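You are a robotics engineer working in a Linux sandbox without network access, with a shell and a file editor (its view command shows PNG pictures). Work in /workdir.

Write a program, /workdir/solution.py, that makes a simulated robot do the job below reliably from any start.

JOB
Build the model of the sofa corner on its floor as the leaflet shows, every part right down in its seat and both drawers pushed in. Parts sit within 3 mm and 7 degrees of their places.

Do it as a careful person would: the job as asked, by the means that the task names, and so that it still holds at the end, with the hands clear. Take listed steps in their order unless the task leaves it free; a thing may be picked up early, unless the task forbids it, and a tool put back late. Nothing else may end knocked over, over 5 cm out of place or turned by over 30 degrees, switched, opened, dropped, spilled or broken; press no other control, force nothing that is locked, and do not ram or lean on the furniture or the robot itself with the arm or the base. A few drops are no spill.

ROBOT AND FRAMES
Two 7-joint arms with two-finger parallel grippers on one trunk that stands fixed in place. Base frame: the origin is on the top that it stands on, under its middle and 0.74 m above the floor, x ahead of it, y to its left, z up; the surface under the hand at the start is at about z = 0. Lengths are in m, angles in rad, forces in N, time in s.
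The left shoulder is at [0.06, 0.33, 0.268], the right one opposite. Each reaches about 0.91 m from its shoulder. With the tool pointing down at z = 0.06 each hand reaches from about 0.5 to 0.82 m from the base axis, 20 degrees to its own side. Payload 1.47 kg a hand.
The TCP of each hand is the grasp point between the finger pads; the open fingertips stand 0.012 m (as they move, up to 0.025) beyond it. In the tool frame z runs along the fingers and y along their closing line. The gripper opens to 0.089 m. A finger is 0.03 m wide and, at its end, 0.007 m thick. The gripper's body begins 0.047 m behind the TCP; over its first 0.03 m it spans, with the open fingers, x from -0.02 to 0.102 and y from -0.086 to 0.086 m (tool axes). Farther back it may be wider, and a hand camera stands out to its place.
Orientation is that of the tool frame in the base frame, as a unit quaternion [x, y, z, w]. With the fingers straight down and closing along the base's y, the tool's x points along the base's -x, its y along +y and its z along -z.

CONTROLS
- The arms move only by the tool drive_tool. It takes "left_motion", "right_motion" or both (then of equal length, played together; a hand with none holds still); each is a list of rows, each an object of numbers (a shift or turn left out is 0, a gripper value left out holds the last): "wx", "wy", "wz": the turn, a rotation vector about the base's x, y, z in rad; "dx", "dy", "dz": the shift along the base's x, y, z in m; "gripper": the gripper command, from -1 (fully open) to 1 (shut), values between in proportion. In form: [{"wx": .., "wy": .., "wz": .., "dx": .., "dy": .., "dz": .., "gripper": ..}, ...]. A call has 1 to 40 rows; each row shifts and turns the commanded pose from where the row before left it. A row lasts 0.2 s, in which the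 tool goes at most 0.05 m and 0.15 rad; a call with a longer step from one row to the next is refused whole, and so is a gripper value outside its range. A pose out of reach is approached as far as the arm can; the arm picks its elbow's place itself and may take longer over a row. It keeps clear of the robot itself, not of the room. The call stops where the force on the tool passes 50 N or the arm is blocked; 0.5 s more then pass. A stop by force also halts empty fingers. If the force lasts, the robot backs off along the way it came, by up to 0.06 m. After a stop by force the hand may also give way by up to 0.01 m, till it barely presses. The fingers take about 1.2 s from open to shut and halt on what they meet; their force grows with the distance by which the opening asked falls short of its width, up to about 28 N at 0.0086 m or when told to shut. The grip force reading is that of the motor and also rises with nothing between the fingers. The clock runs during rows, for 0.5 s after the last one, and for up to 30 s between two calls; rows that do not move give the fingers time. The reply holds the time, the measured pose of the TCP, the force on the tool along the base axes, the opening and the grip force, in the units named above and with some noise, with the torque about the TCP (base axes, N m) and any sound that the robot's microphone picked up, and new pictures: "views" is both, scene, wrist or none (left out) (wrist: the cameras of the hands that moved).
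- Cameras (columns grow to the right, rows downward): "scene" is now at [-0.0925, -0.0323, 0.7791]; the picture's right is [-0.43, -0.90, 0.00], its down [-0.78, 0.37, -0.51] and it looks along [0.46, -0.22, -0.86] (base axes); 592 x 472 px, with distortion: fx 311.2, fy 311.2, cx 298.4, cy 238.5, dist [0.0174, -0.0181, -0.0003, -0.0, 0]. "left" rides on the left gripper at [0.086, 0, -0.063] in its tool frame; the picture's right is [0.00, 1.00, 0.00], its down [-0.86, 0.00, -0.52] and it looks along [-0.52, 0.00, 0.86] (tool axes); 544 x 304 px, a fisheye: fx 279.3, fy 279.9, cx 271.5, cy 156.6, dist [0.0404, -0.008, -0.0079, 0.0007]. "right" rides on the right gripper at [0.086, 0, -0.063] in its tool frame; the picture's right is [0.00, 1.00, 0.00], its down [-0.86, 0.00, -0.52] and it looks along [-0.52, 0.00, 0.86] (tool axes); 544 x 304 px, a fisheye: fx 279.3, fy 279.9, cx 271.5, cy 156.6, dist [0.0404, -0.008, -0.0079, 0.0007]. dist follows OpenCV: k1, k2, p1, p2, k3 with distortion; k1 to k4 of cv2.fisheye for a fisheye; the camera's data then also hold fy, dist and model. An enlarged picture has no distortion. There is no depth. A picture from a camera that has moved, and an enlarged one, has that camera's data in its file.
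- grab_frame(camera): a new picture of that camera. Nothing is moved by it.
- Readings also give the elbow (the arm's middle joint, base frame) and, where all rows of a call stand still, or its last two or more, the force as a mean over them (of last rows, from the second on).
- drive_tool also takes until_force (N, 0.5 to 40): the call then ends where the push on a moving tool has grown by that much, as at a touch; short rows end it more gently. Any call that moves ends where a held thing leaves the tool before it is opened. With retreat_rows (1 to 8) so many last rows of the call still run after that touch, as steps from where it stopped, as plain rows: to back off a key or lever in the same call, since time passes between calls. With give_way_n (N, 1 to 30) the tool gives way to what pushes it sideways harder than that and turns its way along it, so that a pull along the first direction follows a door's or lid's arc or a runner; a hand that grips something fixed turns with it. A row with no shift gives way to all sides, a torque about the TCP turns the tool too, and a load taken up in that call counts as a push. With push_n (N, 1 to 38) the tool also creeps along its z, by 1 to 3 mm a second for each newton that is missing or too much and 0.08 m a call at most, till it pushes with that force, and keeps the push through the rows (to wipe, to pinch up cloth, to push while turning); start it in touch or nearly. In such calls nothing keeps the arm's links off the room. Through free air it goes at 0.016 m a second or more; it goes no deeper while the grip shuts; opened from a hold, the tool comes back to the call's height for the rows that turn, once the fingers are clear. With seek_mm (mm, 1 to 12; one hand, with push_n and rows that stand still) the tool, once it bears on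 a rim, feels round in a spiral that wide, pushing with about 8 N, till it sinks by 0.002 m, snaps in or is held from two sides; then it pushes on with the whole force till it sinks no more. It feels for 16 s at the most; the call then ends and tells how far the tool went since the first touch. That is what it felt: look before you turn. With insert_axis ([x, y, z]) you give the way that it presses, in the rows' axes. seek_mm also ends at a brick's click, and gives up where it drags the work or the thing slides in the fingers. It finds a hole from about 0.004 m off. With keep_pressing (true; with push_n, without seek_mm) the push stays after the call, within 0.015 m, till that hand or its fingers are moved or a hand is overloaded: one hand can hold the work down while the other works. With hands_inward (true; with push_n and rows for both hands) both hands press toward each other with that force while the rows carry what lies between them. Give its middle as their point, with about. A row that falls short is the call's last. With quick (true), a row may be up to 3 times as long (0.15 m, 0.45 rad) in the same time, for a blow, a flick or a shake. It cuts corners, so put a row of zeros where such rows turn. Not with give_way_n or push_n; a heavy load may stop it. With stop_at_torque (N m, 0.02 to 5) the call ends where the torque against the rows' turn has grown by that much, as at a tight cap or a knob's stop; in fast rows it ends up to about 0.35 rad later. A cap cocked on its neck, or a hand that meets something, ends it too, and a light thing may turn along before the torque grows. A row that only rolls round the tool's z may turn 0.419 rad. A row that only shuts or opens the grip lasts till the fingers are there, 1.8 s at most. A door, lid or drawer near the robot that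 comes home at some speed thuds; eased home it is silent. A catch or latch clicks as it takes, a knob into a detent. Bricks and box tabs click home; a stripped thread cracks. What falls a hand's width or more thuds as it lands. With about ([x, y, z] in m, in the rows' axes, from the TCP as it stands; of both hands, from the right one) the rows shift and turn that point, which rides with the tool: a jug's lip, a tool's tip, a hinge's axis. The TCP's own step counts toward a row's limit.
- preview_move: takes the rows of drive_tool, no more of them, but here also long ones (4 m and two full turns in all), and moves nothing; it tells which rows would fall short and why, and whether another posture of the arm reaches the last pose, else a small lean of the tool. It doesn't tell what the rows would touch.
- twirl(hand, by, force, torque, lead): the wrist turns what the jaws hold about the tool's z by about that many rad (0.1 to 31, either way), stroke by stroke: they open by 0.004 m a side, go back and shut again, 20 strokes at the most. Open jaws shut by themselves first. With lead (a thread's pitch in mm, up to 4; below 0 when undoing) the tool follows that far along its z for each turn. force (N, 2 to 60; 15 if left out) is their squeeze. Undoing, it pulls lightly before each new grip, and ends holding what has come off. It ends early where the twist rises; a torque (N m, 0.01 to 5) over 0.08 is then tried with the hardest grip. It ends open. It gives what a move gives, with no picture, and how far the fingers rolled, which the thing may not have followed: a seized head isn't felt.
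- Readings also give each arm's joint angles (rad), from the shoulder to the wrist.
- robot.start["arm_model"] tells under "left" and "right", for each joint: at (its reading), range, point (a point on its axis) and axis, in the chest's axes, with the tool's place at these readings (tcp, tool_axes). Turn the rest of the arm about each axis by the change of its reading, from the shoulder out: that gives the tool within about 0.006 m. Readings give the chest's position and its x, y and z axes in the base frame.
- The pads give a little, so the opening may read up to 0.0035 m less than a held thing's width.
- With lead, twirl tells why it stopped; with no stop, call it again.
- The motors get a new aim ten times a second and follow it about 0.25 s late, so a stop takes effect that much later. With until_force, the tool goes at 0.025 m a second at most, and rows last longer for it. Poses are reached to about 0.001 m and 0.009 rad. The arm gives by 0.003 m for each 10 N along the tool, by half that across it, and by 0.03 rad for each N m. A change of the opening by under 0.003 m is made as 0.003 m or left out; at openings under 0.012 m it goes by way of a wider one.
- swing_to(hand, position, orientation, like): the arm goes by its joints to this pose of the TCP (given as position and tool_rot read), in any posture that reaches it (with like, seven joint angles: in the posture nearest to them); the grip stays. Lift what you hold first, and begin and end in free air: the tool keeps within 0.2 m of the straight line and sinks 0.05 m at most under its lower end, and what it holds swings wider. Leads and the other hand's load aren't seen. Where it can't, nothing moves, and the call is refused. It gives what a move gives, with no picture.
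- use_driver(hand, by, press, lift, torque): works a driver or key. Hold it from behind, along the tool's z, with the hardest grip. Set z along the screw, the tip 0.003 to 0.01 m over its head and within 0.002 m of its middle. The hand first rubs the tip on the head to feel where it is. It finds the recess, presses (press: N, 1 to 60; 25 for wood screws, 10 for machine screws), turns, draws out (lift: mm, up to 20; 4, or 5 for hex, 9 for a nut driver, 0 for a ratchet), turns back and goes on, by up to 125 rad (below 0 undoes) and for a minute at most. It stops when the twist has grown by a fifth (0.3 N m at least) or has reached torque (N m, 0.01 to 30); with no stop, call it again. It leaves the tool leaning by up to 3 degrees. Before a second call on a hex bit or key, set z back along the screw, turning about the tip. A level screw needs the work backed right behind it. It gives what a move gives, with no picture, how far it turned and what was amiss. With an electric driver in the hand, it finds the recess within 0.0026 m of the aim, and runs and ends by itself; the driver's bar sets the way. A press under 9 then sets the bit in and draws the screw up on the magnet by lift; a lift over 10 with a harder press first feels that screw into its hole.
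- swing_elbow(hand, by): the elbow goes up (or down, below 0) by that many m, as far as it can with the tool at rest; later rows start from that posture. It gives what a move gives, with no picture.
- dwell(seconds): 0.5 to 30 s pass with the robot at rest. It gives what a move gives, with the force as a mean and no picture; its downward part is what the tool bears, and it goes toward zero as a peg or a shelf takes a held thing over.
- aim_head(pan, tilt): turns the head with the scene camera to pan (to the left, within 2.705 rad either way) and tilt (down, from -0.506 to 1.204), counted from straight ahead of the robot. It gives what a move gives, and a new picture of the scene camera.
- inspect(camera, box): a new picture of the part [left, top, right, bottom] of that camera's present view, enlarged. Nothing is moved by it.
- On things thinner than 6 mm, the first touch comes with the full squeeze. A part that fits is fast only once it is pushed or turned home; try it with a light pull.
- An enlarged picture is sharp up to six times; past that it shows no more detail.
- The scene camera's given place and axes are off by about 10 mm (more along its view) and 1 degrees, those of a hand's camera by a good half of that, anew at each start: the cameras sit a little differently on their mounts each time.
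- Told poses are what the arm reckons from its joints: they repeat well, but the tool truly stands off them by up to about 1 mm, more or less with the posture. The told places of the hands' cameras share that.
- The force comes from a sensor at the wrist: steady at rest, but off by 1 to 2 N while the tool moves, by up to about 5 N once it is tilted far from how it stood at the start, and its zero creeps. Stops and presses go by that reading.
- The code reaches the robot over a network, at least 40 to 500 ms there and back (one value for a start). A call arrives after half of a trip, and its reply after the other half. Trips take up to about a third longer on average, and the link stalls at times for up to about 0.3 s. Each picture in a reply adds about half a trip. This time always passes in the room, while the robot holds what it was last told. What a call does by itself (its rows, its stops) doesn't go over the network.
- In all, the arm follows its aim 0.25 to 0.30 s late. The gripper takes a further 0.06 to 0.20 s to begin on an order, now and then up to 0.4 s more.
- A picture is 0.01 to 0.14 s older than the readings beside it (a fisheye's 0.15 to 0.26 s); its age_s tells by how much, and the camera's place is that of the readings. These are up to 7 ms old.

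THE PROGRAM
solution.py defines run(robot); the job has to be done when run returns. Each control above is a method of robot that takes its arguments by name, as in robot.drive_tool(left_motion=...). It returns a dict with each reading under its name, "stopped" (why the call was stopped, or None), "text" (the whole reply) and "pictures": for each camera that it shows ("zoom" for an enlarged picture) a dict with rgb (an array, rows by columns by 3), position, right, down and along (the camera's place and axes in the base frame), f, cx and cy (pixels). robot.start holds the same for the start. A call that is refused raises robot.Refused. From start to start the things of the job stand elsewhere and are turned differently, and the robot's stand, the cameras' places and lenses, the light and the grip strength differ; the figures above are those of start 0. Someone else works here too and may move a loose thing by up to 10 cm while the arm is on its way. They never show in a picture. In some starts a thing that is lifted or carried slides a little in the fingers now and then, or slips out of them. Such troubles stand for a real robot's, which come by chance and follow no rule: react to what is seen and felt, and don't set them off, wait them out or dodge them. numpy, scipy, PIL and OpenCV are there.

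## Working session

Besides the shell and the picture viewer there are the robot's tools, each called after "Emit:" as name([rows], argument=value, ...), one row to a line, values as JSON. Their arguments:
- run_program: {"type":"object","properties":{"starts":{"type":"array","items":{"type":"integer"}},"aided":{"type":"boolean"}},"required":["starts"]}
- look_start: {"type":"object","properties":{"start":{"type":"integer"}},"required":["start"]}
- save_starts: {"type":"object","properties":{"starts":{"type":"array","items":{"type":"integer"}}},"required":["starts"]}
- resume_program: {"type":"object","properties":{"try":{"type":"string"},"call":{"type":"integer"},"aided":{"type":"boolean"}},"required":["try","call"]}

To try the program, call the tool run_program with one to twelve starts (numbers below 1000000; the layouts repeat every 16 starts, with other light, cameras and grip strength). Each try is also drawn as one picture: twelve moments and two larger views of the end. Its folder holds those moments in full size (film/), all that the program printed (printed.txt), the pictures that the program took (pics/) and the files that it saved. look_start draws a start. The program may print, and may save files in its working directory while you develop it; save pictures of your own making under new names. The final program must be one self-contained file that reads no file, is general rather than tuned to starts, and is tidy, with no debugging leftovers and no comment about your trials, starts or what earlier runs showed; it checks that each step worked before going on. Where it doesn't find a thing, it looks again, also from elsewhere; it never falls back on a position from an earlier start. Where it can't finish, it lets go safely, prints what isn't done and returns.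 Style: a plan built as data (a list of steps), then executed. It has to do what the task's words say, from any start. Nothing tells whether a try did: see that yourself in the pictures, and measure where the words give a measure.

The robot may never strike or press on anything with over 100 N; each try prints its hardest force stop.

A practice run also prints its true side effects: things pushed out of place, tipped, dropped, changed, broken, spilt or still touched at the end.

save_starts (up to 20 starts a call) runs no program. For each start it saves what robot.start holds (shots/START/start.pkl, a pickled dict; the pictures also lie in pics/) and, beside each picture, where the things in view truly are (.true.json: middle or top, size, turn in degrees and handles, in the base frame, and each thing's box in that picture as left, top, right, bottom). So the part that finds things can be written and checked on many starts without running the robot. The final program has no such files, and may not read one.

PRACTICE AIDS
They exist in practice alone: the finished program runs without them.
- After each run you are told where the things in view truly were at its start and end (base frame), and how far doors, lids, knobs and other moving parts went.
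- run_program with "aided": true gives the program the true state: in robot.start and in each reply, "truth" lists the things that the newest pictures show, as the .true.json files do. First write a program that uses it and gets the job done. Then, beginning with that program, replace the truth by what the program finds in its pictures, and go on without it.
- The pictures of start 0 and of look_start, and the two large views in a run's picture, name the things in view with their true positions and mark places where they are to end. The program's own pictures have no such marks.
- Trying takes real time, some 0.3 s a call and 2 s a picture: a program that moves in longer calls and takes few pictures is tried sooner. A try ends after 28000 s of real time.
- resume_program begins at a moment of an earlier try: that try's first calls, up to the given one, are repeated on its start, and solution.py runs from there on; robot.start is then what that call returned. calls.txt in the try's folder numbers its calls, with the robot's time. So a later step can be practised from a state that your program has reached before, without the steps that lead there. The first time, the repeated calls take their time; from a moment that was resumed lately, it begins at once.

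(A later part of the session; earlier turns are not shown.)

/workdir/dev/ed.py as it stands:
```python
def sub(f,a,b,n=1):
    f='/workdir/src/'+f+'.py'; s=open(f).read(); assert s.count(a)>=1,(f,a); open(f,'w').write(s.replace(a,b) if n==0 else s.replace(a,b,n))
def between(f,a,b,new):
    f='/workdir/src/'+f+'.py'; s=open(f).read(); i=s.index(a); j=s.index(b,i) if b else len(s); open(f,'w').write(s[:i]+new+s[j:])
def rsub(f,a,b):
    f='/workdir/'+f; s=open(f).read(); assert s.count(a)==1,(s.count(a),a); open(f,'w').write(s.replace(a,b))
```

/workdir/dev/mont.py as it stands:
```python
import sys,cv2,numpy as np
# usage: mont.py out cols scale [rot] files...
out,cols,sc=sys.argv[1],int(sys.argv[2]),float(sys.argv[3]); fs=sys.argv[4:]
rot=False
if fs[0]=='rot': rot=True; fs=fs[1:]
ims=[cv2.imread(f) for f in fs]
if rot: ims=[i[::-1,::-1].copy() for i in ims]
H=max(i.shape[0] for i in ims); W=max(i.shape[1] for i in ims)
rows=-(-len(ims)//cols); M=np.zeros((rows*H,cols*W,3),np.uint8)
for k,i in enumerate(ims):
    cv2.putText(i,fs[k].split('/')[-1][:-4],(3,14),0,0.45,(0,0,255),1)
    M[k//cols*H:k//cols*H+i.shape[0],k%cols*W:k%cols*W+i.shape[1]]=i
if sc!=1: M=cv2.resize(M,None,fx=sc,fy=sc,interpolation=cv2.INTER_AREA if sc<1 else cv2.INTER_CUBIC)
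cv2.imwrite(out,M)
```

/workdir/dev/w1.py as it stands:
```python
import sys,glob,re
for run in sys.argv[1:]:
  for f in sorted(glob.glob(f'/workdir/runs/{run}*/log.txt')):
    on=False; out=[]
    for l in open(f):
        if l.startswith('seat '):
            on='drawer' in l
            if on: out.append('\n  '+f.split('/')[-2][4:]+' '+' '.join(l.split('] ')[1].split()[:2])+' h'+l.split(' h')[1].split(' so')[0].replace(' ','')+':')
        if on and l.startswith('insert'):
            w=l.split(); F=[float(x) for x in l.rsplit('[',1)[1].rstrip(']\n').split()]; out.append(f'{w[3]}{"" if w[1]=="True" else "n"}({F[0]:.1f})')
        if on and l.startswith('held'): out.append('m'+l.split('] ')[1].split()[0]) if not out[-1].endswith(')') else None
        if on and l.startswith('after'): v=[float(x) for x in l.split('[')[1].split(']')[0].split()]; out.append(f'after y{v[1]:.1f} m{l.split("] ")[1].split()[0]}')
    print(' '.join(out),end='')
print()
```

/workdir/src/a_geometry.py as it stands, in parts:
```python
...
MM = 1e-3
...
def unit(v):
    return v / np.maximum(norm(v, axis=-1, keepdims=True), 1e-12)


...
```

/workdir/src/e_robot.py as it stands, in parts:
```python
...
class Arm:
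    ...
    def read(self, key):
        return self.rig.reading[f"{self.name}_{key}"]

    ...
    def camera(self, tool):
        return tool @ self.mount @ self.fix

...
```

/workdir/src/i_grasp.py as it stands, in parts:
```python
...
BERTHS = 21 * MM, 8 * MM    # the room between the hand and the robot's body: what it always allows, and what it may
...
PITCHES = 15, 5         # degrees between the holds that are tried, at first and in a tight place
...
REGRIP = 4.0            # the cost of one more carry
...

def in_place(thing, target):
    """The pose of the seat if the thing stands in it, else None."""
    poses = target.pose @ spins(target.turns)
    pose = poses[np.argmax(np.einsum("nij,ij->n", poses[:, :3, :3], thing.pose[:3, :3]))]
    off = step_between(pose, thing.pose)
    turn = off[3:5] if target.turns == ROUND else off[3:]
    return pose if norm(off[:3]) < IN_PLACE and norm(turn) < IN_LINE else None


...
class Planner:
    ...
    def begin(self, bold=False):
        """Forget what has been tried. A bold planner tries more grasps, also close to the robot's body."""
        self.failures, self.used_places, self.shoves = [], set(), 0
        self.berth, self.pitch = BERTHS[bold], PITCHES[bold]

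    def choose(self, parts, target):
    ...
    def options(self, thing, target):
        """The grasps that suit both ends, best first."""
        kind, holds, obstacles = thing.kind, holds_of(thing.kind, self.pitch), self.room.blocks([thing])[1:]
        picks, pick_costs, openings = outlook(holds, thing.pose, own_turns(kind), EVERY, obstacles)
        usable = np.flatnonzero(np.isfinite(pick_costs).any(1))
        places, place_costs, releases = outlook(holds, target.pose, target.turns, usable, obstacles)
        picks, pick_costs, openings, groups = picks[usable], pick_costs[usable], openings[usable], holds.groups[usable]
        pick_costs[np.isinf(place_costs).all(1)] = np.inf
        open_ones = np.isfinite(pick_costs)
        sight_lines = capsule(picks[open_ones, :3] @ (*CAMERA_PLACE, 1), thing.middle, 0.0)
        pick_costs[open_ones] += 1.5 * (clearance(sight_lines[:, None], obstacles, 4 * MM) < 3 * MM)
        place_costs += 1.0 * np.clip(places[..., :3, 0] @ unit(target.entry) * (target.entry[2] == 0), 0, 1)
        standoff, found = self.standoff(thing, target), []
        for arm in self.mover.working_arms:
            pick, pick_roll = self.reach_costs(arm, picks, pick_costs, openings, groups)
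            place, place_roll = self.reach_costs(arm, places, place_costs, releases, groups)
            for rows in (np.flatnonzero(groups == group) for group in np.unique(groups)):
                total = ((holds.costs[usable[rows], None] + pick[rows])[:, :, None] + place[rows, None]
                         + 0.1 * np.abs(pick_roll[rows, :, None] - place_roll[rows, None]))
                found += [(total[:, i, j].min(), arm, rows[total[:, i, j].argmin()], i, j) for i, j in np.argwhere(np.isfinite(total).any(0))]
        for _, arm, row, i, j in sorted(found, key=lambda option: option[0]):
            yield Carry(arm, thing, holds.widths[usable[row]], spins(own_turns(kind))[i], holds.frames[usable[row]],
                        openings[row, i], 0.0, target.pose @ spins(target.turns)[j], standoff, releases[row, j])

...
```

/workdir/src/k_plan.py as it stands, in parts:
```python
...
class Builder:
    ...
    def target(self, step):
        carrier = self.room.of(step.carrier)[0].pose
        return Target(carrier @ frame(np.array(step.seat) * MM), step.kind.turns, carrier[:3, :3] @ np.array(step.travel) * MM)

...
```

```bash
cd /workdir && cat src/d_parts.py src/f_sight.py && cat dev/x7.py dev/x13.py && python dev/w1.py 040
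```

```text
# ---------------------------------------------------------------------------
# The kit (mm). Each part has its origin in the middle of its underside,
# x to the right and y to the back as it stands in the model.
# ---------------------------------------------------------------------------

X, Y, Z = range(3)
ROUND = 0

# Colours as they differ from the table's: log red/green, log green/blue, log brightness.
BEECH, YELLOW, BRASS = (0.08, 0.10, -0.15), (0.03, 0.80, 0.0), (0.11, 0.44, -0.2)
GREY, BLUE, DARK, BLACK = (-0.07, -0.14, 0.1), (-0.2, -0.3, 0.1), (-0.05, -0.22, -0.9), (0.0, -0.07, -1.3)
GREEN, TEAL, BROWN = (-0.32, -0.06, 0.0), (-0.45, -0.16, -0.6), (0.11, -0.05, -0.55)


@dataclass(eq=False)
class Kind:
    name: str
    shape: Shape
    colours: tuple = ()
    grips: tuple = ()       # (closing axis, x, y and z range of what the pads can bear on)
    turns: int = 1          # in how many ways it can be turned on the spot and look the same
    falls: tuple = ()       # the sides that it readily comes to lie on
    perches: tuple = ()     # other sides that it can stand on
    mirrors: bool = False   # its sides mirror the table, so only upper faces show its colour
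    seated_shape: Shape = None      # what shows of it in its seat, if not all

    def __post_init__(self):
        self.seated_shape = self.seated_shape or self.shape
        self.blocks = np.array([block(*np.c_[s.corners.min(0), s.corners.max(0)] / MM) for s in self.shape.solids])
        self.bulk = block(*np.c_[self.shape.low, self.shape.high] / MM)[None]
        self.rests = [np.eye(4)] + [self.lying_on(side) for side in (*self.falls, *self.perches)]

    def lying_on(self, side):
        """Its pose on the table, with that side down and its middle over the origin."""
        planes = ConvexHull(self.shape.corners).equations
        nearness = planes[:, :3] @ side / -(planes[:, :3] @ self.shape.middle + planes[:, 3])
        down = unit(planes[nearness > nearness.max() * (1 - 1e-6), :3].mean(0))
        T = frame(turn=Rotation.align_vectors([-UP], [down])[0].as_matrix())
        return shifted(T, -np.r_[apply(T, self.shape.middle)[:2], apply(T, self.shape.corners)[:, 2].min()])


@dataclass(eq=False)
class Thing:
    kind: Kind
    pose: np.ndarray
    seated: bool = False
    doubt: bool = False     # its sides were not clearly told apart
    fallen: bool = False    # it may have come to lie on any of them

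    @property
    def middle(self):
        return apply(self.pose, self.kind.shape.middle)

    @property
    def corners(self):
        return apply(self.pose, self.kind.shape.corners)

    @property
    def blocks(self):
        return carried(self.pose, self.kind.blocks)

    @property
    def top(self):
        """The height of its upper face, pins left out."""
        return apply(self.pose, self.kind.shape.solids[0].corners)[:, 2].max()

    def lies_under(self, point, margin=5 * MM):
        shape, local = self.kind.shape, apply(inv(self.pose), point)
        return (np.abs(local - shape.middle) < (shape.high - shape.low) / 2 + margin)[:2].all()

    @property
    def coloured(self):
        """For each solid, the corners of what shows the part's colour."""
        clouds = [apply(self.pose, solid.corners) for solid in self.kind.shape.solids]
        return [c[c[:, 2] > c[:, 2].max() - 1 * MM] for c in clouds] if self.kind.mirrors else clouds


def cushion(name, size, axes, holes, **more):
    flat = [span(length - 6, middle) for length, middle in zip(size, (0, 0, size[2] / 2))]
    whole = [span(size[0]), span(size[1]), (0, size[2])]
    grips = [(axis, *flat[:axis], whole[axis], *flat[axis + 1:]) for axis in axes]
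    return Kind(name, Shape([box(*whole, rounded=4)], holes), [YELLOW], grips, **more)


def pin(x, y, foot, top, radius=3.0):
    return turned([(foot, radius), (top - 2, radius), (top, radius - 1.3)], x, y, 16)


def sockets(*places):
    return [circle(x, y, 0, 3.4, 12)[::-1] for x, y in places]


def on_front(outline):
    """An outline drawn on a level face, stood up so that it faces the front."""
    return np.array(outline)[:, [0, 2, 1]]


FRONT, REAR, LEFT, RIGHT, HEAD = (0, -1, 0), (0, 1, 0), (-1, 0, 0), (1, 0, 0), (0, 0, 1)
BASE_PINS = [(s * x, y) for s in BOTH for x, y in ((14.7, -8.2), (50.7, -8.2), (75.2, -19.2), (75.2, 2.8), (55, 21.2))]
BUTTONS = [on_front(circle(6.43 * k, z, -7.35, 1.95, 8)) for k in range(-9, 10, 2) for z in (24.9, 38.9)]

FLOOR = Kind("floor", Shape(
    [box((-150, 210), (-140, 80), (0, 30), outlined=False)],
    [circle(66 * i, 17 * j, 30, 4.45, 16) for i in BOTH for j in BOTH]
    + [rectangle(32 * i, -94, 30, 12.65, 48.6) for i in BOTH]
    + [rectangle(0, 66, 30, 200.9, 12.75), rectangle(152, 26, 30, 100.8, 40.7), circle(-120, 22, 30, 16.3)]))
LANDMARKS = Shape(FLOOR.shape.solids, FLOOR.shape.holes, [rectangle(30, -30, 30, 360, 220), rectangle(-1.4, -50, 30.4, 187, 164.2)])
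LEG = Kind("leg", Shape([turned([(0, 3.2), (1, 4.15), (10.6, 4.15)]), turned([(10.6, 4.3), (22.2, 6.5), (32.1, 6.5)]),
                         pin(0, 0, 32.1, 39, 3.5)]),
           [BEECH], [(X, span(13), span(4), (22.2, 32.1)), (Z, span(6), span(6), (0, 39))], ROUND, falls=[FRONT])
BASE = Kind("base", Shape([box(span(167.8), span(57.8), (0, 16), rounded=3)] + [pin(x, y, 16, 23.8) for x, y in BASE_PINS],
                          sockets(*itertools.product((-66, 66), (-17, 17)))),
            [YELLOW], [(Y, span(162), span(57.8), (2.5, 13.5))], perches=[HEAD, LEFT, RIGHT])
PAD = cushion("pad", (63.8, 40.8, 13.9), (X, Y), sockets((-18, 0), (18, 0)), turns=2, falls=[HEAD], perches=[FRONT, REAR])
BACK = cushion("back", (167.8, 14.7, 50), (Y, Z), BUTTONS + sockets((-55, 0), (55, 0)),
               falls=[FRONT, REAR], perches=[LEFT, RIGHT])
ARMREST = cushion("armrest", (16.9, 40.8, 32.2), (X, Y, Z), sockets((0, -11), (0, 11)),
                  turns=2, falls=[RIGHT], perches=[FRONT, REAR, HEAD])
TRESTLE = Kind("trestle", Shape([box(span(12), span(48), (0, 12.5)), box(span(12), span(48), (34, 41.4)), pin(0, 0, 41.4, 50)]
                                + [box(span(12), span(4.9, 21.55 * s), (12.5, 34)) for s in BOTH]),
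               [GREY], [(Y, span(12), span(48), (0, 41.4)), (X, span(12), span(48), (34, 41.4))], 2,
               falls=[RIGHT], perches=[FRONT], mirrors=True)
TOP = Kind("table top", Shape([box(span(103.7), span(53.6), (0, 8.5))]),
           [GREEN], [(Y, span(103.7), span(53.6), (0, 8.5))], 2)
STAND = Kind("lamp stand", Shape([turned([(0, 14.2), (2, 15.75), (11.9, 15.75)], creases=True), turned([(82, 5.9), (100, 5.9)], creases=True),
                                  turned([(11.9, 11), (64, 6)], outlined=False), turned([(64, 6), (82, 4.5)], outlined=False),
                                  pin(0, 0, 100, 112)]),
             [BRASS], [(X, span(11.8), span(4), (82, 100)), (X, span(31.5), span(4), (2, 11.9))], ROUND, falls=[FRONT])
SHADE = Kind("lampshade", Shape([turned([(0, 18), (27, 17.1)], creases=True)], sockets((0, 0))),
             [GREY], [(X, span(35.5), span(4), (0, 27)), (Z, span(24), span(24), (0, 27))], ROUND, falls=[FRONT, HEAD])
SIDEBOARD = Kind("sideboard", Shape([Solid(rectangle(0, 0, 0, 97.4, 37.4) + rectangle(0, 0, 1.3, 100, 40) + rectangle(0, 0, 77.4, 100, 40))],
                                    [circle(26, 0, 77.4, 7.5)] + [on_front(rectangle(24 * s, 56.5, -20, 44, 21)) for s in BOTH]),
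                 [DARK, BLACK], [(Y, span(100), span(40), (0, 77.4)), (Z, span(100), span(40), (0, 77.4))],
                 falls=[FRONT, REAR], perches=[LEFT, RIGHT])
VASE = Kind("vase", Shape([turned([(0, 6.7), (8.2, 6.7)]), turned([(8.2, 7), (13.6, 9.5), (23.8, 9.5), (30.5, 4.7)]),
                           turned([(30.5, 4.7), (36.8, 5.85)], creases=True)]),
            [TEAL], [(X, span(19), span(4), (13.6, 23.8)), (Z, span(8), span(8), (0, 36.8))], ROUND, falls=[FRONT])
KNOB = box(span(12), (-24, -11), (4.5, 15.3))
DRAWER = Kind("drawer", Shape([Solid([corner for y, less in ((-11, 0), (22, 0), (24, 4))
                                      for corner in on_front(rectangle(0, 9.85, y, 42.8 - less, 19.7 - less))]), KNOB]),
              [DARK], [(X, span(12), (-24, -11), (4.5, 15.3)), (X, span(42.8), (-11, 24), (0, 19.7)),
                       (Z, span(12), (-24, -11), (4.5, 15.3)), (Z, span(42.8), (-11, 24), (0, 19.7))],
              perches=[LEFT, RIGHT, REAR], seated_shape=Shape([KNOB]))
WINDOW = Kind("window", Shape([box(span(200), span(12), (0, 139))]),
              [GREY, BLUE], [(Y, span(200), span(12), (0, 139))], 2, perches=[FRONT])
WINDOW.rests[0] = upright(0, 0, 6.5 * MM)

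WINDOW_RACK = Kind("window rack", Shape([box(span(220), span(40), (0, 16))]), [BROWN], turns=2)
LEG_RACK = Kind("leg rack", Shape([box(span(160), span(40), (0, 16))], [circle(20 * k, 0, 16, 4.9, 12) for k in (-3, -1, 1, 3)]),
                [BROWN], turns=2)
LEAFLET = Kind("leaflet", Shape([Solid([(210 * s, y + t, z) for s in BOTH for y, z in ((0, 0), (151, 262)) for t in (0, 4)], False)]))
LEAFLET.blocks = np.vstack([carried(frame(turn=(-30 * DEG, 0, 0)), [block(span(432), (-6, 10), (0, 310))]),
                            [block(span(428), (-22, 175), (0, 12)), block(span(300), (80, 175), (0, 140))]])


# ---------------------------------------------------------------------------
# Finding the floor, and setting the cameras right by it
# ---------------------------------------------------------------------------

FLOOR_TOP = FLOOR.shape.high[2]


def plan_view(view, image, low, high, z, cell):
    """The picture as seen from straight above, rows along x and columns along y; and where it is known."""
    x, y = np.meshgrid(np.arange(low[0], high[0], cell), np.arange(low[1], high[1], cell), indexing="ij")
    local = apply(inv(view.T), np.stack([x, y, np.full_like(x, z)], -1))
    pixels = view.pixel(local)
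    return sample(image, pixels), view.holds(pixels) & (local[..., 2] > 0)


def spot_floor(view, middle, reach, yaws):
    """The pose at which the pattern of the floor's dark holes fits the picture best."""
    cell, half = 3 * MM, 85
    low = np.array(middle[:2]) - reach - half * cell
    grey, known = plan_view(view, view.smooth.mean(2), low, 2 * np.array(middle[:2]) - low, FLOOR_TOP, cell)
    around = cv2.morphologyEx(grey, cv2.MORPH_CLOSE, np.ones((21, 21)))
    dark = (np.clip(1.3 - 1.5 * grey / (around + 1), 0, 0.8) * known).astype(np.float32)
    best = (-np.inf, None)
    for yaw in yaws:
        pattern = np.zeros((2 * half + 1, 2 * half + 1), np.float32)
        for hole in FLOOR.shape.holes:
            corners = apply(upright(0, 0, 0, yaw), hole)[:, 1::-1] * MM / cell + half
            cv2.fillConvexPoly(pattern, np.round(corners * 8).astype(np.int32), 1.0, shift=3)
        pattern = cv2.GaussianBlur(pattern, (0, 0), 1.0) - cv2.GaussianBlur(pattern, (0, 0), 5.0)
        _, score, _, (column, row) = cv2.minMaxLoc(cv2.matchTemplate(dark, pattern, cv2.TM_CCORR))
        if score > best[0]:
            best = score, upright(*(low + (np.array([row, column]) + half) * cell), 0, yaw)
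    return best[1]


def fit_freely(view, shape, pose, slack, widths, cover=()):
    """Fit all six freedoms of a pose in one view; returns the pose and the fit."""
    found = fit([view], shape, lambda v, x: inv(v.T) @ pose @ twist(x), np.zeros(6), slack, cover=cover, widths=widths)
    return pose @ twist(found.x), found


def sight_floor(view, guess, reach, turn):
    """The floor's pose in a view of a camera that may still be off by a centimetre, and the fit."""
    pose = spot_floor(view, guess[:3, 3], reach, yaw_of(guess) + grid((turn, 2 * DEG))[:, 0])
    for widths in ((4, 3, 2, 1.5), (1.2, 0.8, 0.6, 0.5)):
        pose, found = fit_freely(view, FLOOR.shape, pose, [0.02] * 3 + [0.04] * 3, widths)
    return pose, found


def solve_fix(sightings, floor, slack):
    """From (told camera, floor in the camera's frame) pairs: the camera's fix, the floor, and the misfit of each."""
    marks = np.array(rectangle(20, -20, 30, 240, 160)) * MM

    def misfits(x):
        true = apply(floor @ upright(x[6], x[7], 0, x[8]), marks)
        return np.array([apply(told @ twist(x[:6]) @ local, marks) - true for told, local in sightings])

    x = least_squares(lambda x: np.r_[misfits(x).ravel() / (0.3 * MM), x / slack], np.zeros(9), loss="soft_l1", x_scale=MM).x
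    return twist(x[:6]), floor @ upright(x[6], x[7], 0, x[8]), norm(misfits(x), axis=2).mean(1)


def calibrate(views, floor):
    """A hand camera's fix from its views of the floor, the high ones first; also the floor and each view's misfit."""
    slack = np.array([0.01] * 3 + [0.015] * 3 + [0.03, 0.03, 0.05])
    fix, sightings = np.eye(4), {}
    for index in [*range(len(views))] * 2:
        view = views[index]
        view.T = view.told @ fix
        if len(sightings) < 3:
            pose, found = sight_floor(view, floor, 0.04, 4 * DEG)
        else:
            pose, found = fit_freely(view, FLOOR.shape, floor, [0.003] * 3 + [0.006] * 3, (1.5, 1.0, 0.7, 0.5, 0.4, 0.3))
        sightings.pop(index, None)
        if found.match > 0.8:
            sightings[index] = view.told, inv(view.T) @ pose
        if sightings:
            fix, floor, misfits = solve_fix(list(sightings.values()), floor, slack)
    return fix, floor, misfits if sightings else []
import pickle,time,base64,zlib
LOG=[]
np.set_printoptions(precision=2,suppress=True,linewidth=170)
OUT=open('log.txt','w')
def say(*a):
    OUT.write(' '.join(f'{x:.2f}' if isinstance(x,float) else str(x) for x in a)+'\n'); OUT.flush()
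SHOTS=[0]; TRUTH=[None]; BUILDER=[None]
def show(tag,view,things):
    im=view.rgb[...,::-1].copy()
    for t in things:
        e=Edges(view,t.kind.shape,inv(view.T)@t.pose,0.001)
        for p,k in zip(e.pixels,e.kind): cv2.circle(im,tuple(map(int,np.round(p))),1,[(0,0,255),(255,0,0),(0,255,0)][k],-1)
    SHOTS[0]+=1; name=f's{SHOTS[0]:03d}_{tag}_{things[0].kind.name.replace(" ","") if things else ""}'
    cv2.imwrite(name+'.jpg',im[::-1,::-1])
    pickle.dump(dict(view=dict({n:x for n,x in view.__dict__.items() if n not in('cover','_smooth')},cover=[([s.corners for s in sh.solids],P) for sh,P in view.cover]),
        things=[(t.kind.name,t.pose) for t in things],room=[(t.kind.name,t.pose) for t in ROOM[0].things],state=state_of(BUILDER[0])),open(name+'.pkl','wb'))
ROOM=[None]
T0=time.time()
def clock(): return round(time.time()-T0)
def describe(c):
    def tilt(T): return np.copysign(np.arccos(np.clip(-T[2,2],-1,1)),T[2,0])/DEG
    return f'{c.arm.name[0].upper()} {c.thing.kind.name} from {(c.thing.middle*1e3).round()} w{c.width*1e3:.0f} t{tilt(c.grasp):.0f}/{tilt(c.landing@c.hold):.0f} m{(c.opening-c.width)*500:.0f}/{(c.release-c.width)*500:.0f} h{(apply(c.hold,(0,0,fingertip(c.width)))*1e3).round().astype(int).tolist()} so{norm(c.standoff)*1e3:.0f}'
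def finish(b):
    fl=b.room.floor
    b.rig.turn_head(float(np.arctan2(fl.middle[1],0.45)),HEAD_TILT); v=b.rig.picture(fl.middle+0.03*UP,4)
    cv2.imwrite('final.jpg',v.rgb[...,::-1])
    pickle.dump([(t.kind.name,t.pose,t.seated) for t in b.room.things],open('room.pkl','wb'))
    say('floor pose',fl.pose[:3,3]*1e3,yaw_of(fl.pose)/DEG); print(clock(),'s')
def state_of(b):
    R=b.room
    return dict(things=[(t.kind.name,t.pose,t.seated,t.doubt,t.fallen) for t in R.things],fixtures=R.fixtures,bounds=R.bounds,wall=R.wall,sides=R.sides,
        done={n:R.things.index(t) for n,t in b.done.items() if t in R.things},lost=[R.things.index(t) for t in b.lost if t in R.things],
        arms=[(a.fix,a.table_tint,a.offsets[:40],a.mount,a.parked) for a in b.rig.arms],centres=[a.centres for a in b.rig.arms],head=(b.rig.head_fix,b.rig.table_tint),time=b.rig.reading['time_s'],truth=TRUTH[0],arm_model=b.rig.robot.start['arm_model'])
def restore(b,s):
    kinds={k.name:k for k in list(globals().values()) if isinstance(k,Kind)}; R=b.room
    R.things[:]=[Thing(kinds[k],*more) for k,*more in s['things']]
    R.fixtures,R.bounds,R.wall,R.sides=s['fixtures'],s['bounds'],s['wall'],s['sides']
    b.done={n:R.things[i] for n,i in s['done'].items()}; b.lost=[R.things[i] for i in s['lost']]
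    for a,x in zip(b.rig.arms,s['arms']): a.fix,a.table_tint,a.offsets,a.mount,a.parked=x
    b.rig.head_fix,b.rig.table_tint=s['head']
    for a,x in zip(b.rig.arms,s.get('centres',())): a.centres=x
def mark(b,step):
    BUILDER[0]=b; t=b.rig.reading['time_s']
    say('==',step.name,'t',t,clock())
    if b.worker.carry is None: pickle.dump(state_of(b),open(f'state_{t:.1f}.pkl','wb'))
_call=Rig.call
def call(self,control,**a):
    r=_call(self,control,**a)
    if r.get('truth'): TRUTH[0]=r['truth']
    return r
Rig.call=call
_ready=Builder.get_ready
def get_ready(self):
    BUILDER[0]=self
    if 'STATE' in globals(): restore(self,pickle.loads(zlib.decompress(base64.b64decode(STATE))))
    else: _ready(self)
Builder.get_ready=get_ready
class Proxy:
    def __init__(s,robot):
        s.r=robot; s.start=dict(robot.start); s.start['arm_model']=pickle.loads(zlib.decompress(base64.b64decode(STATE)))['arm_model']
        s.start['pictures']={c:robot.grab_frame(camera=c)['pictures'][c] for c in ('scene','left','right')}
        s.start.update({k:v for k,v in robot.dwell(seconds=0.5).items() if k!='pictures'})
    def __getattr__(s,n): return getattr(s.r,n)
_init=Builder.__init__
Builder.__init__=lambda self,robot:_init(self,Proxy(robot) if 'STATE' in globals() else robot)
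# do only the first COUNT undone steps, then stop
def build(b):
    b.get_ready()
    for _ in range(COUNT):
        if not b.undone: break
        step=b.undone[0]; b.planner.begin()
        while b.undone[:1]==[step]: b.attempt(step)
Builder.build=build

  start31 w12 t-0/-0 h[0,-30,3]: m0.77 31.12(-0.3) -2.42(-1.2) after y1.2 m0.76 
  start31 w12 t-0/-0 h[0,-30,3]: m0.45 34.49(-0.4) 33.73(-0.5) 32.50(-0.3) 33.32(-0.6) 34.29(-0.6) 33.61(-1.0) 
  start31 w12 t-0/-0 h[0,-30,3]: m0.86 -2.61n(-2.5) after y1.1 m0.94
  start32 w12 t-0/-0 h[0,-30,3]: m0.90 -1.52(-1.3) after y1.6 m0.87 m0.97 
  start32 w12 t-0/-0 h[0,-30,3]: m0.86 -2.45(-1.5) after y0.0 m0.00
  start33 w12 t-0/-0 h[0,-30,3]: m0.99 32.04(-0.2) -0.85(-1.0) after y1.3 m0.89 
  start33 w12 t-0/-0 h[0,-30,3]: m0.97 33.27(-0.5) -1.32(-1.5) after y1.2 m0.87
  start34 w12 t-0/-0 h[0,-30,3]: m0.94 -1.62(-1.3) after y1.6 m0.86 
  start34 w12 t-0/-0 h[0,-30,3]: m0.75 31.89(-0.8) 33.07(-0.4) 33.49(-0.3) -2.49(-1.3) after y0.6 m0.95
  start35 w12 t-0/-0 h[0,-30,3]: m0.93 32.99(-0.3) -0.77(-0.9) after y1.4 m0.91 
  start35 w12 t-0/-0 h[0,-30,3]: m0.85 -1.24(-0.9) after y1.3 m0.87
  start36 w12 t-0/-0 h[0,-30,3]: m0.86 -1.55(-0.3) after y1.4 m0.95 
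  start36 w12 t-0/-0 h[0,-30,3]: m0.80 25.02(0.3) -2.65n(-1.1) after y1.3 m0.88
  start37 w12 t-0/-0 h[0,-30,3]: m0.77 32.85(1.2) 32.77(2.4) 17.51(1.9) 12.15(2.0) 9.66(1.8) 4.42(1.9) 
  start37 w12 t-0/-0 h[0,-30,3]: m0.75 32.46(1.9) -2.83n(0.4) after y0.7 m0.90 m0.97 
  start37 w12 t-0/-0 h[0,-30,3]: m0.95 -1.13(1.4) after y1.7 m0.00
  start38 w12 t-0/-0 h[0,-30,3]: m0.96 26.30(-0.7) 28.28(-1.0) 9.49(-1.6) 
  start38 w12 t-0/-0 h[0,-30,3]: m0.96 m0.99 
  start38 w12 t-0/-0 h[0,-34,5]: 
  start38 w12 t-0/-0 h[0,-30,3]: m0.90 -2.44(-1.0) after y1.1 m0.94
  start39 w12 t-0/-0 h[0,-30,3]: m0.80 36.60(0.7) 36.66(0.1) 18.26(-0.6) 
  start39 w12 t-0/-0 h[0,-30,3]: m0.97 m0.98 m0.99
  start40 w12 t-0/-0 h[0,-30,3]: m0.48 33.15(0.2) 33.69(0.7) 32.95(0.5) 20.33(0.2)
  start41 w12 t-0/-0 h[0,-30,3]: m0.96 -0.70(-0.2) after y1.5 m0.96 
  start41 w12 t-0/-0 h[0,-30,3]: 
  start41 w12 t-0/-0 h[0,-30,3]: m0.87 -2.51n(-0.7) after y1.3 m0.93
  start42 w12 t-0/-0 h[0,-30,3]: m0.93 -1.32(-0.6) after y1.8 m0.89 
  start42 w12 t-0/-0 h[0,-30,3]: m0.75 31.82(0.1) 32.53(0.0) 33.55(-0.2) -2.71n(-1.8) after y0.7 m0.86
```

```bash
cd /workdir && cat src/c_view.py && ls runs/040_start34/s*drawer*.jpg runs/040_start38/s*drawer*.jpg runs/040_start32/s*drawer*.jpg && grep -n -A28 "left drawer" runs/040_start34/log.txt | tail -70
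```

```text
# ---------------------------------------------------------------------------
# Pictures, and the fit of shapes to their edges
# ---------------------------------------------------------------------------

class View:
    """A picture with its camera; fix is the camera's true frame in its told one."""

    def __init__(self, picture, fix=np.eye(4), cover=()):
        self.rgb = picture.get("rgb")
        self.size = np.array(self.rgb.shape[1::-1])
        axes = np.array([picture["right"], picture["down"], picture["along"]]).T
        self.told = frame(picture["position"], Rotation.from_matrix(axes).as_matrix())
        self.T = self.told @ fix
        self.focal = np.array([picture["f"], picture.get("fy", picture["f"])])
        self.centre = np.array([picture["cx"], picture["cy"]])
        self.lens, self.dist = picture.get("model"), picture.get("dist")
        self.cover = list(cover)
        self.bounds = np.array([(0, 0), self.size - 1], float)
        self._smooth = None

    @property
    def eye(self):
        return self.T[:3, 3]

    def pixel(self, local):
        """Pixels of points given in the camera's frame."""
        side, depth = local[..., :2], local[..., 2:]
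        if self.lens == "fisheye":
            off = np.maximum(norm(side, axis=-1, keepdims=True), 1e-9)
            angle = np.arctan2(off, depth)
            plane = side / off * angle * np.polyval([*self.dist[3::-1], 1], np.minimum(angle ** 2, 1.7))
        else:
            plane = side / np.maximum(depth, 1e-4)
            if self.lens:
                plane = plane * np.polyval([*self.dist[1::-1], 1], np.minimum(dot(plane, plane), 2))[..., None]
        return plane * self.focal + self.centre

    def project(self, points):
        return self.pixel(apply(inv(self.T), points))

    def holds(self, pixels, margin=0):
        return ((pixels > self.bounds[0] + margin) & (pixels < self.bounds[1] - margin)).all(-1)

    def covered(self, points, cover=()):
        """Which points lie behind the fingers or other known things."""
        hit = np.zeros(len(points), bool)
        for shape, T in [*self.cover, *cover]:
            hit |= shape.blocks(apply(inv(T), self.eye), apply(inv(T), points))
        return hit

    @property
    def smooth(self):
        if self._smooth is None:
            self._smooth = cv2.GaussianBlur(self.rgb.astype(np.float32), (0, 0), 0.8)
        return self._smooth


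def sample(image, pixels):
    pixels = np.atleast_3d(pixels).astype(np.float32) if pixels.ndim == 3 else pixels[None].astype(np.float32)
    return cv2.remap(image, pixels[..., 0], pixels[..., 1], cv2.INTER_LINEAR, borderMode=cv2.BORDER_REPLICATE)


class Edges:
    """The contour of a shape in one view, with the picture's edge strength across it."""

    def __init__(self, view, shape, local, reach, cover=(), count=220):
        eye = inv(local)[:3, 3]
        self.view = view
        self.scale = view.focal[0] / norm(apply(local, shape.middle))
        self.step = max(3 / self.scale, min(shape.radius * 9 / count, 9 / self.scale))
        points, outward, share, kind = shape.contour(eye, self.step)
        pixels = view.pixel(apply(local, points))
        keep = view.holds(pixels, 3)
        ray = unit(points - eye)
        for side in (-1, 1):
            probes = points + side * 0.7 * MM * outward - 1.5 * MM * ray
            keep[keep] = ~view.covered(apply(view.T @ local, probes[keep]), cover)
        self.seen = share[keep].sum() / max(share.sum(), 1e-9)
        self.points, self.share, self.kind, self.pixels = points[keep], share[keep], kind[keep], pixels[keep]
        tangent = np.cross(outward, ray)[keep]
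        along = unit(view.pixel(apply(local, self.points + 1e-4 * tangent)) - self.pixels)
        self.normal = along[:, ::-1] * (1, -1)
        out = view.pixel(apply(local, self.points + 1e-4 * outward[keep])) - self.pixels
        self.normal *= np.sign(dot(self.normal, out))[:, None]
        half = int(reach * self.scale) + 4
        self.offsets = np.arange(-half, half + 1.0)
        self.strength = np.zeros((len(self.points), len(self.offsets)))
        if len(self.points):
            line = self.pixels[:, None] + self.offsets[:, None] * self.normal[:, None]
            colour = sum(sample(view.smooth, line + k * along[:, None]) for k in (-2.0, 0.0, 2.0)) / 3 + 12
            slope = np.gradient(colour, axis=1) / norm(colour.mean(1) + 12, axis=1)[:, None, None]
            shade = dot(slope, unit(colour))
            tint = norm(slope - shade[..., None] * unit(colour), axis=2)
            self.strength = np.hypot(shade, 4 * tint)
            self.strength[self.kind == HOLE] = np.maximum(shade[self.kind == HOLE], 0)

    def moved(self, local):
        """How far the points go along their normals (pixels) with the shape at another place."""
        return dot(self.view.pixel(apply(local, self.points)) - self.pixels, self.normal)

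    def peaks(self, width):
        """Per point the best edge near the contour: its offset and how distinct it is (0 to 1)."""
        s = self.strength
        crest = (s[:, 1:-1] >= s[:, :-2]) & (s[:, 1:-1] > s[:, 2:])
        merit = crest * distinct(s[:, 1:-1]) * np.exp(-0.5 * (self.offsets[1:-1] / width) ** 2)
        rows, best = np.arange(len(s)), merit.argmax(1) + 1
        left, top, right = s[rows, best - 1], s[rows, best], s[rows, best + 1]
        fine = 0.5 * (right - left) / np.maximum(2 * top - left - right, 1e-9)
        return self.offsets[best] + np.clip(fine, -0.5, 0.5), distinct(top) * (merit.max(1) > 0)

    def ridge(self, blur):
        """The edge strength less its surroundings, smoothed by so many pixels."""
        s = distinct(self.strength).astype(np.float32)
        wide = [cv2.GaussianBlur(s, (2 * int(3 * w) + 1, 1), w, borderType=cv2.BORDER_REPLICATE)
                for w in (blur, 3 * blur + 3)]
        return wide[0] - 0.7 * wide[1]


def distinct(strength):
    return strength ** 2 / (strength ** 2 + 0.016 ** 2)


@dataclass
class Fit:
    x: np.ndarray
    match: float            # share of the contour that lies on an edge of the picture
    seen: float             # share of the contour that is in view
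    spread: np.ndarray      # standard error of x
    evidence: float = 0.0   # length of the contour that lies on edges, less that which doesn't (m)


def fit(views, shape, place, x, slack, cover=(), search=None, widths=(1.2, 0.7, 0.4, 0.3, 0.3)):
    """Find the numbers x for which the shape at place(view, x), in the camera's frame, lies on the edges.

    slack tells how far each number may be off, search gives a grid of steps to try first.
    """
    x, slack = np.array(x, float), np.array(slack, float)
    prior = x.copy()

    def linear(reach):
        edges = [Edges(v, shape, place(v, x), reach, cover) for v in views]
        edges = [e for e in edges if len(e.points) > 5]
        rates = [np.stack([e.moved(place(e.view, x + 1e-4 * d)) for d in np.eye(len(x))], 1) / 1e-4 for e in edges]
        return edges, rates

    if search is not None:
        steps, reach, blur = search
        merit = -0.002 * ((steps / slack) ** 2).sum(1)
        edges, rates = linear(reach)
        for e, rate in zip(edges, rates):
            at = np.clip(np.round(steps @ rate.T - e.offsets[0]), 0, len(e.offsets) - 1).astype(int)
            values = e.ridge(max(1.0, blur * e.scale))[np.arange(len(rate)), at]
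            merit += values @ e.share / e.share.sum() / len(edges)
        x += steps[merit.argmax()]
    result = Fit(x, 0.0, 0.0, slack)
    for width in widths:
        edges, rates = linear(3 * width * MM)
        if not edges:
            return Fit(x, 0.0, 0.0, slack)
        soft = np.concatenate([np.full(len(e.points), max(width * MM * e.scale, 1.0)) for e in edges])
        found = [e.peaks(max(width * MM * e.scale, 1.0)) for e in edges]
        offset, clear = (np.concatenate(c) for c in zip(*found))
        share, rate = np.concatenate([e.share for e in edges]), np.vstack(rates)
        step = np.zeros(len(x))
        for _ in range(4):
            weight = 0.3 * share * clear / (1 + ((offset - rate @ step) / (0.7 * soft)) ** 2) ** 2
            hold = (rate.T * weight) @ rate + np.diag(slack ** -2.0)
            step = np.linalg.solve(hold, (rate.T * weight) @ offset + (prior - x) / slack ** 2)
        x = x + step
        on = clear * (np.abs(offset - rate @ step) < 0.5 + soft)
        length = np.concatenate([e.share * e.step for e in edges])
        result = Fit(x, on @ share / share.sum(), max(e.seen for e in edges), np.sqrt(np.diag(inv(hold))), (2 * on - 1) @ length)
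    return result


def grid(*axes):
    """All steps for a search, from (range either way, spacing) for each number."""
    ticks = [np.arange(-round(r / s), round(r / s) + 1) * s for r, s in axes]
    return np.stack(np.meshgrid(*ticks, indexing="ij"), -1).reshape(-1, len(axes))
runs/040_start32/s073_look_drawer.jpg
runs/040_start32/s074_grip_drawer.jpg
runs/040_start32/s075_seat_drawer.jpg
runs/040_start32/s076_after_drawer.jpg
runs/040_start32/s077_look_drawer.jpg
runs/040_start32/s078_grip_drawer.jpg
runs/040_start32/s079_look_drawer.jpg
runs/040_start32/s080_grip_drawer.jpg
runs/040_start32/s081_seat_drawer.jpg
runs/040_start32/s082_after_drawer.jpg
runs/040_start32/s083_againdrawer_drawer.jpg
runs/040_start32/s084_againdrawer_drawer.jpg
runs/040_start32/s085_againdrawer_drawer.jpg
runs/040_start34/s091_look_drawer.jpg
runs/040_start34/s092_grip_drawer.jpg
runs/040_start34/s093_seat_drawer.jpg
runs/040_start34/s094_after_drawer.jpg
runs/040_start34/s095_look_drawer.jpg
runs/040_start34/s096_grip_drawer.jpg
runs/040_start34/s097_seat_drawer.jpg
runs/040_start34/s098_seat_drawer.jpg
runs/040_start34/s099_seat_drawer.jpg
runs/040_start34/s100_seat_drawer.jpg
runs/040_start34/s101_after_drawer.jpg
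runs/040_start38/s082_look_drawer.jpg
runs/040_start38/s083_grip_drawer.jpg
runs/040_start38/s084_seat_drawer.jpg
runs/040_start38/s085_seat_drawer.jpg
runs/040_start38/s086_seat_drawer.jpg
runs/040_start38/s087_seat_drawer.jpg
runs/040_start38/s088_againdrawer_drawer.jpg
runs/040_start38/s089_againdrawer_drawer.jpg
runs/040_start38/s090_againdrawer_drawer.jpg
runs/040_start38/s091_look_drawer.jpg
runs/040_start38/s092_grip_drawer.jpg
runs/040_start38/s093_look_drawer.jpg
runs/040_start38/s094_grip_drawer.jpg
runs/040_start38/s095_seat_drawer.jpg
runs/040_start38/s102_againsideboard_drawer.jpg
runs/040_start38/s103_againsideboard_drawer.jpg
runs/040_start38/s104_againsideboard_drawer.jpg
runs/040_start38/s122_againvase_drawer.jpg
runs/040_start38/s123_againvase_drawer.jpg
runs/040_start38/s124_againvase_drawer.jpg
runs/040_start38/s145_look_drawer.jpg
runs/040_start38/s146_againdrawer_drawer.jpg
runs/040_start38/s147_againdrawer_drawer.jpg
runs/040_start38/s148_againdrawer_drawer.jpg
runs/040_start38/s155_look_drawer.jpg
runs/040_start38/s156_grip_drawer.jpg
runs/040_start38/s157_seat_drawer.jpg
runs/040_start38/s158_after_drawer.jpg
232:== left drawer t 1156.30 1131
233-seat R drawer from [ 378. -608.   10.] w12 t-0/-0 m9/9 h[0, -30, 3] so47 to [ 356.35 -347.99   66.6 ] [0. 0. 1.]
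234-look drawer [ 0.49  0.41 -0.  ] 0.19 0.93 1.00
235-grip 11.80 12.00 [-0.01  0.05 -0.07 -0.2   0.42 -2.26] 0.18 0.94 0.93
236-held drawer [-0.06 -0.04  0.12 -0.16 -0.92  0.01] 0.94
237-floor [ 0.    0.37  0.06 -0.07 -0.1   0.28] [0.37 0.28 0.49] 0.76 0.06
238-carrier [ 0.38  0.57 -0.04 -0.08  0.05 -0.41] [0.22 0.23 0.39] 0.91 0.32
239-insert True short -1.62 off [ 1.62 -0.38 -0.09 -2.31  1.95  2.17] [-1.3  0.2  0.5]
240-floor [-0.14  0.43 -0.   -0.26 -0.04  0.27] [0.28 0.16 0.4 ] 0.75 0.29
241-after [ 0.4   1.55 -0.25 -0.    0.44  0.68] 0.86 0.21
242-== right drawer t 1195.80 1153
243-seat R drawer from [ 315. -719.   10.] w12 t-0/-0 m9/9 h[0, -30, 3] so47 to [ 356.26 -395.99   66.6 ] [0. 0. 1.]
244-look drawer [0.03 0.39 0.  ] 0.05 0.88 0.76
245-grip 11.80 12.00 [ 0.59 -0.   -0.12 -0.03 -1.04  0.12] 0.19 0.90 0.21
246-held drawer [-0.01 -0.   -0.06  0.02 -1.6  -0.08] 0.75 [-0.13 -1.01] 0.75 [-0.05 -3.32] 0.75
247-floor [-0.22 -0.41 -0.05  0.03  0.11 -0.69] [0.23 0.57 0.34] 0.94 0.13
248-carrier [ 0.37  0.5   0.05 -0.07 -0.01  0.2 ] [0.62 0.85 0.35] 0.99 0.03
249-insert True short 31.89 off [-31.89   0.68   0.05   1.89   0.99  -3.77] [-0.8 -0.1 -0.1]
250-held drawer [   0.07   -0.      1.89    0.13 -155.79   -0.21] 0.53 [-0.54 -0.54] 0.59 [   1.89 -155.79] 0.75
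251-floor [-0.2  -0.13  0.02  0.05  0.04 -0.11] [0.22 0.58 0.34] 0.90 0.13
252-carrier [ 0.25  0.12 -0.   -0.03  0.06 -0.05] [0.69 1.35 0.4 ] 0.99 0.08
253-insert True short 33.07 off [-33.07  -0.32  -0.45  -5.86  -0.6    6.61] [-0.4  0.6  0. ]
254-held drawer [ -0.11   0.    -1.74  -0.05 143.58   0.07] 0.53 [ 5.07 -0.76] 0.54 [ -1.74 143.58] 0.80
255-floor [-0.07 -0.25  0.1  -0.05 -0.08 -0.3 ] [0.24 0.55 0.36] 0.94 0.12
256-carrier [ 0.38  0.21 -0.   -0.03  0.05 -0.13] [0.78 1.32 0.4 ] 0.98 0.03
257-insert True short 33.49 off [-33.49   0.32  -0.77   5.97   2.74   0.28] [-0.3 -0.4  0.4]
258-held drawer [ 0.01 -0.    0.01 -0.02 -0.19  0.04] 0.83 [ 0.02 -0.33] 0.83 [ 0.06 -1.19] 0.83
259-floor [-0.33 -0.57 -0.07  0.04  0.06 -0.35] [0.23 0.56 0.34] 0.91 0.13
260-carrier [ 0.28  0.63  0.07 -0.12  0.01  0.52] [0.47 0.82 0.35] 0.99 0.10
```

```bash
cd /workdir && rm -f pics/m.png && python dev/mont.py pics/m.png 3 0.75 runs/040_start34/s093_seat_drawer.jpg runs/040_start34/s094_after_drawer.jpg runs/040_start34/s097_seat_drawer.jpg runs/040_start32/s075_seat_drawer.jpg runs/040_start38/s084_seat_drawer.jpg runs/040_start38/s085_seat_drawer.jpg && python -c "
from PIL import Image; print(Image.open('pics/m.png').size)"
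```

```text
(1224, 816)
```

View /workdir/pics/m.png

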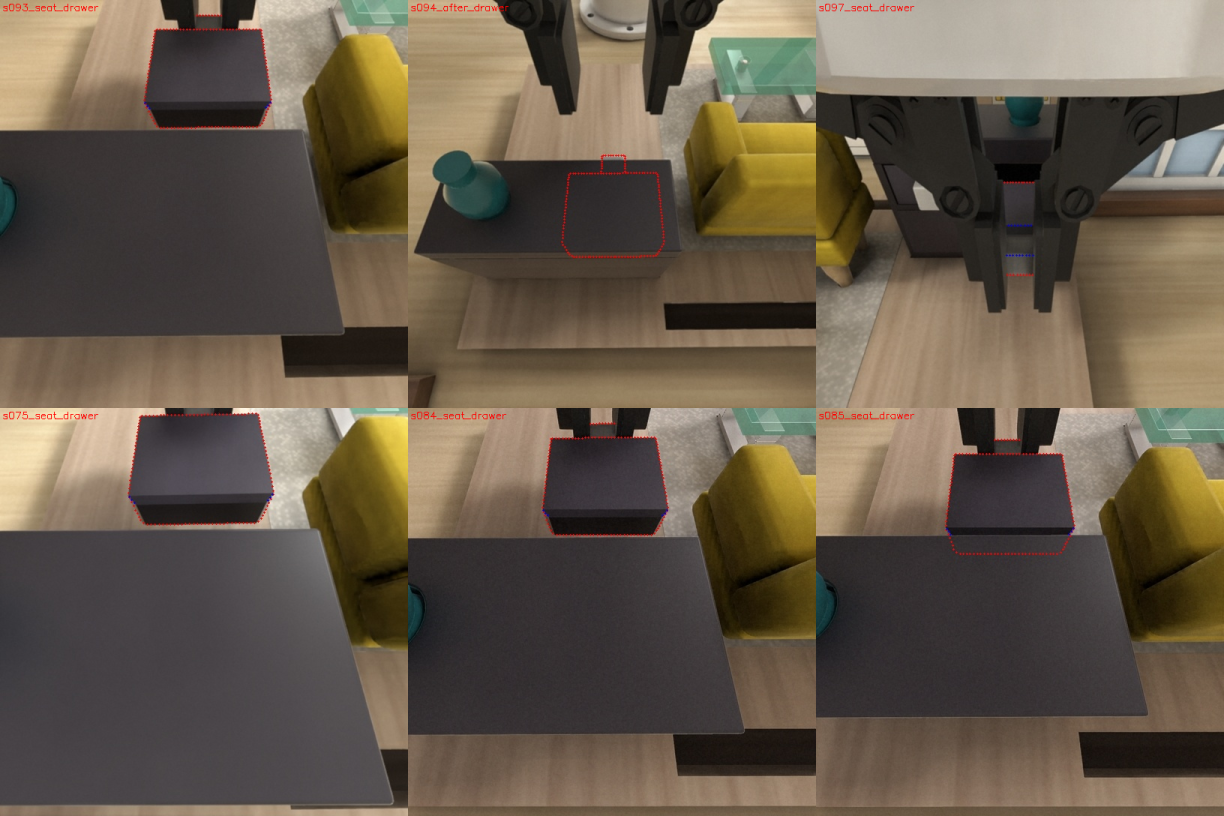

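```bash
cd /workdir && cp -r src dev/src_ctx2_backup && python - <<'E'
exec(open('/workdir/dev/ed.py').read())
sub('i_grasp','''        place_costs += 1.0 * np.clip(places[..., :3, 0] @ unit(target.entry) * (target.entry[2] == 0), 0, 1)
''','''        place_costs[blind(places, target)] += self.blindness
''')
sub('i_grasp','''def in_place(thing, target):''','''def blind(tools, target):
    """At which of these tool frames the fingers hide a level way into the seat from the hand's camera."""
    return (tools[..., :3, 0] @ unit(target.entry) < 0.5) & (abs(target.entry[2]) < 1 * MM)


def in_place(thing, target):''')
sub('i_grasp','''        self.berth, self.pitch = BERTHS[bold], PITCHES[bold]
''','''        self.berth, self.pitch, self.blindness = BERTHS[bold], PITCHES[bold], (np.inf, REGRIP)[bold]
''')
E
grep -n "def prospects" -A9 src/i_grasp.py; cat dev/build.py; sed -n 1,60p src/a_geometry.py | head -80
```

```text
303:    def prospects(self, thing, pose, turns, usable):
304-        """The cost of each arm's taking the thing in each hold at this pose, the hold's own cost halved."""
305-        holds = holds_of(thing.kind, self.pitch)
306-        tools, costs, openings = outlook(holds, pose, turns, usable, self.room.blocks([thing])[1:])
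307-        result = np.full((len(self.mover.working_arms), len(holds.costs)), np.inf, np.float32)
308-        for row, arm in zip(result, self.mover.working_arms):
309-            row[usable] = self.reach_costs(arm, tools, costs, openings, holds.groups[usable])[0].min(1)
310-        return (result + holds.costs / 2).ravel()
311-
312-    def stopovers(self, thing, target, rest_count):
# usage: build.py [extra files or state pickles...]  -> solution.py = src/*.py + extras
import sys,glob,base64,zlib
txt=''.join(open(f).read() for f in sorted(glob.glob('/workdir/src/*.py')))
for f in sys.argv[1:]:
    if f.endswith('.pkl'):
        import pickle,re,json
        n=int(re.search(r'start(\d+)',f).group(1)); s=pickle.load(open(f,'rb'))
        s['arm_model']=s.get('arm_model') or pickle.load(open(f'/workdir/shots/{n%16}/start.pkl','rb'))['arm_model']
        txt+='\n\nSTATE='+repr(base64.b64encode(zlib.compress(pickle.dumps(s))))+'\n'
        t=f.split('state_')[1][:-4]; print('call',[l.split()[0] for l in open(f.split('state_')[0]+'calls.txt') if l.split()[1]==t])
    elif '=' in f: txt+='\n'+f+'\n'
    else: txt+='\n\n'+open(f).read()
open('/workdir/solution.py','w').write(txt); print(len(txt.splitlines()),'lines')
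import collections
import functools
import itertools
from dataclasses import dataclass

import cv2
import numpy as np
from scipy.optimize import least_squares
from scipy.spatial import ConvexHull
from scipy.spatial.transform import Rotation

MM = 1e-3
DEG = np.pi / 180
BOTH = (-1, 1)
UP = np.array([0.0, 0.0, 1.0])
inv = np.linalg.inv
norm = np.linalg.norm


# ---------------------------------------------------------------------------
# Frames: 4 x 4 matrices
# ---------------------------------------------------------------------------

def frame(position=(0, 0, 0), turn=(0, 0, 0)):
    """A frame from its origin and a rotation vector or matrix."""
    T = np.eye(4)
    T[:3, 3] = position
    T[:3, :3] = turn if np.ndim(turn) == 2 else Rotation.from_rotvec(turn).as_matrix()
    return T


def upright(x, y, z=0.0, yaw=0.0):
    return frame((x, y, z), (0, 0, yaw))


def twist(v):
    return frame(v[:3], v[3:])


def turn_of(T):
    return Rotation.from_matrix(T[:3, :3]).as_rotvec()


def yaw_of(T):
    return np.arctan2(T[1, 0] - T[0, 1], T[0, 0] + T[1, 1])


def apply(T, points):
    return np.asarray(points) @ T[:3, :3].T + T[:3, 3]


def shifted(T, step):
    return frame(step) @ T


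def raised(T, height):
    return shifted(T, (0, 0, height))


def unit(v):
```

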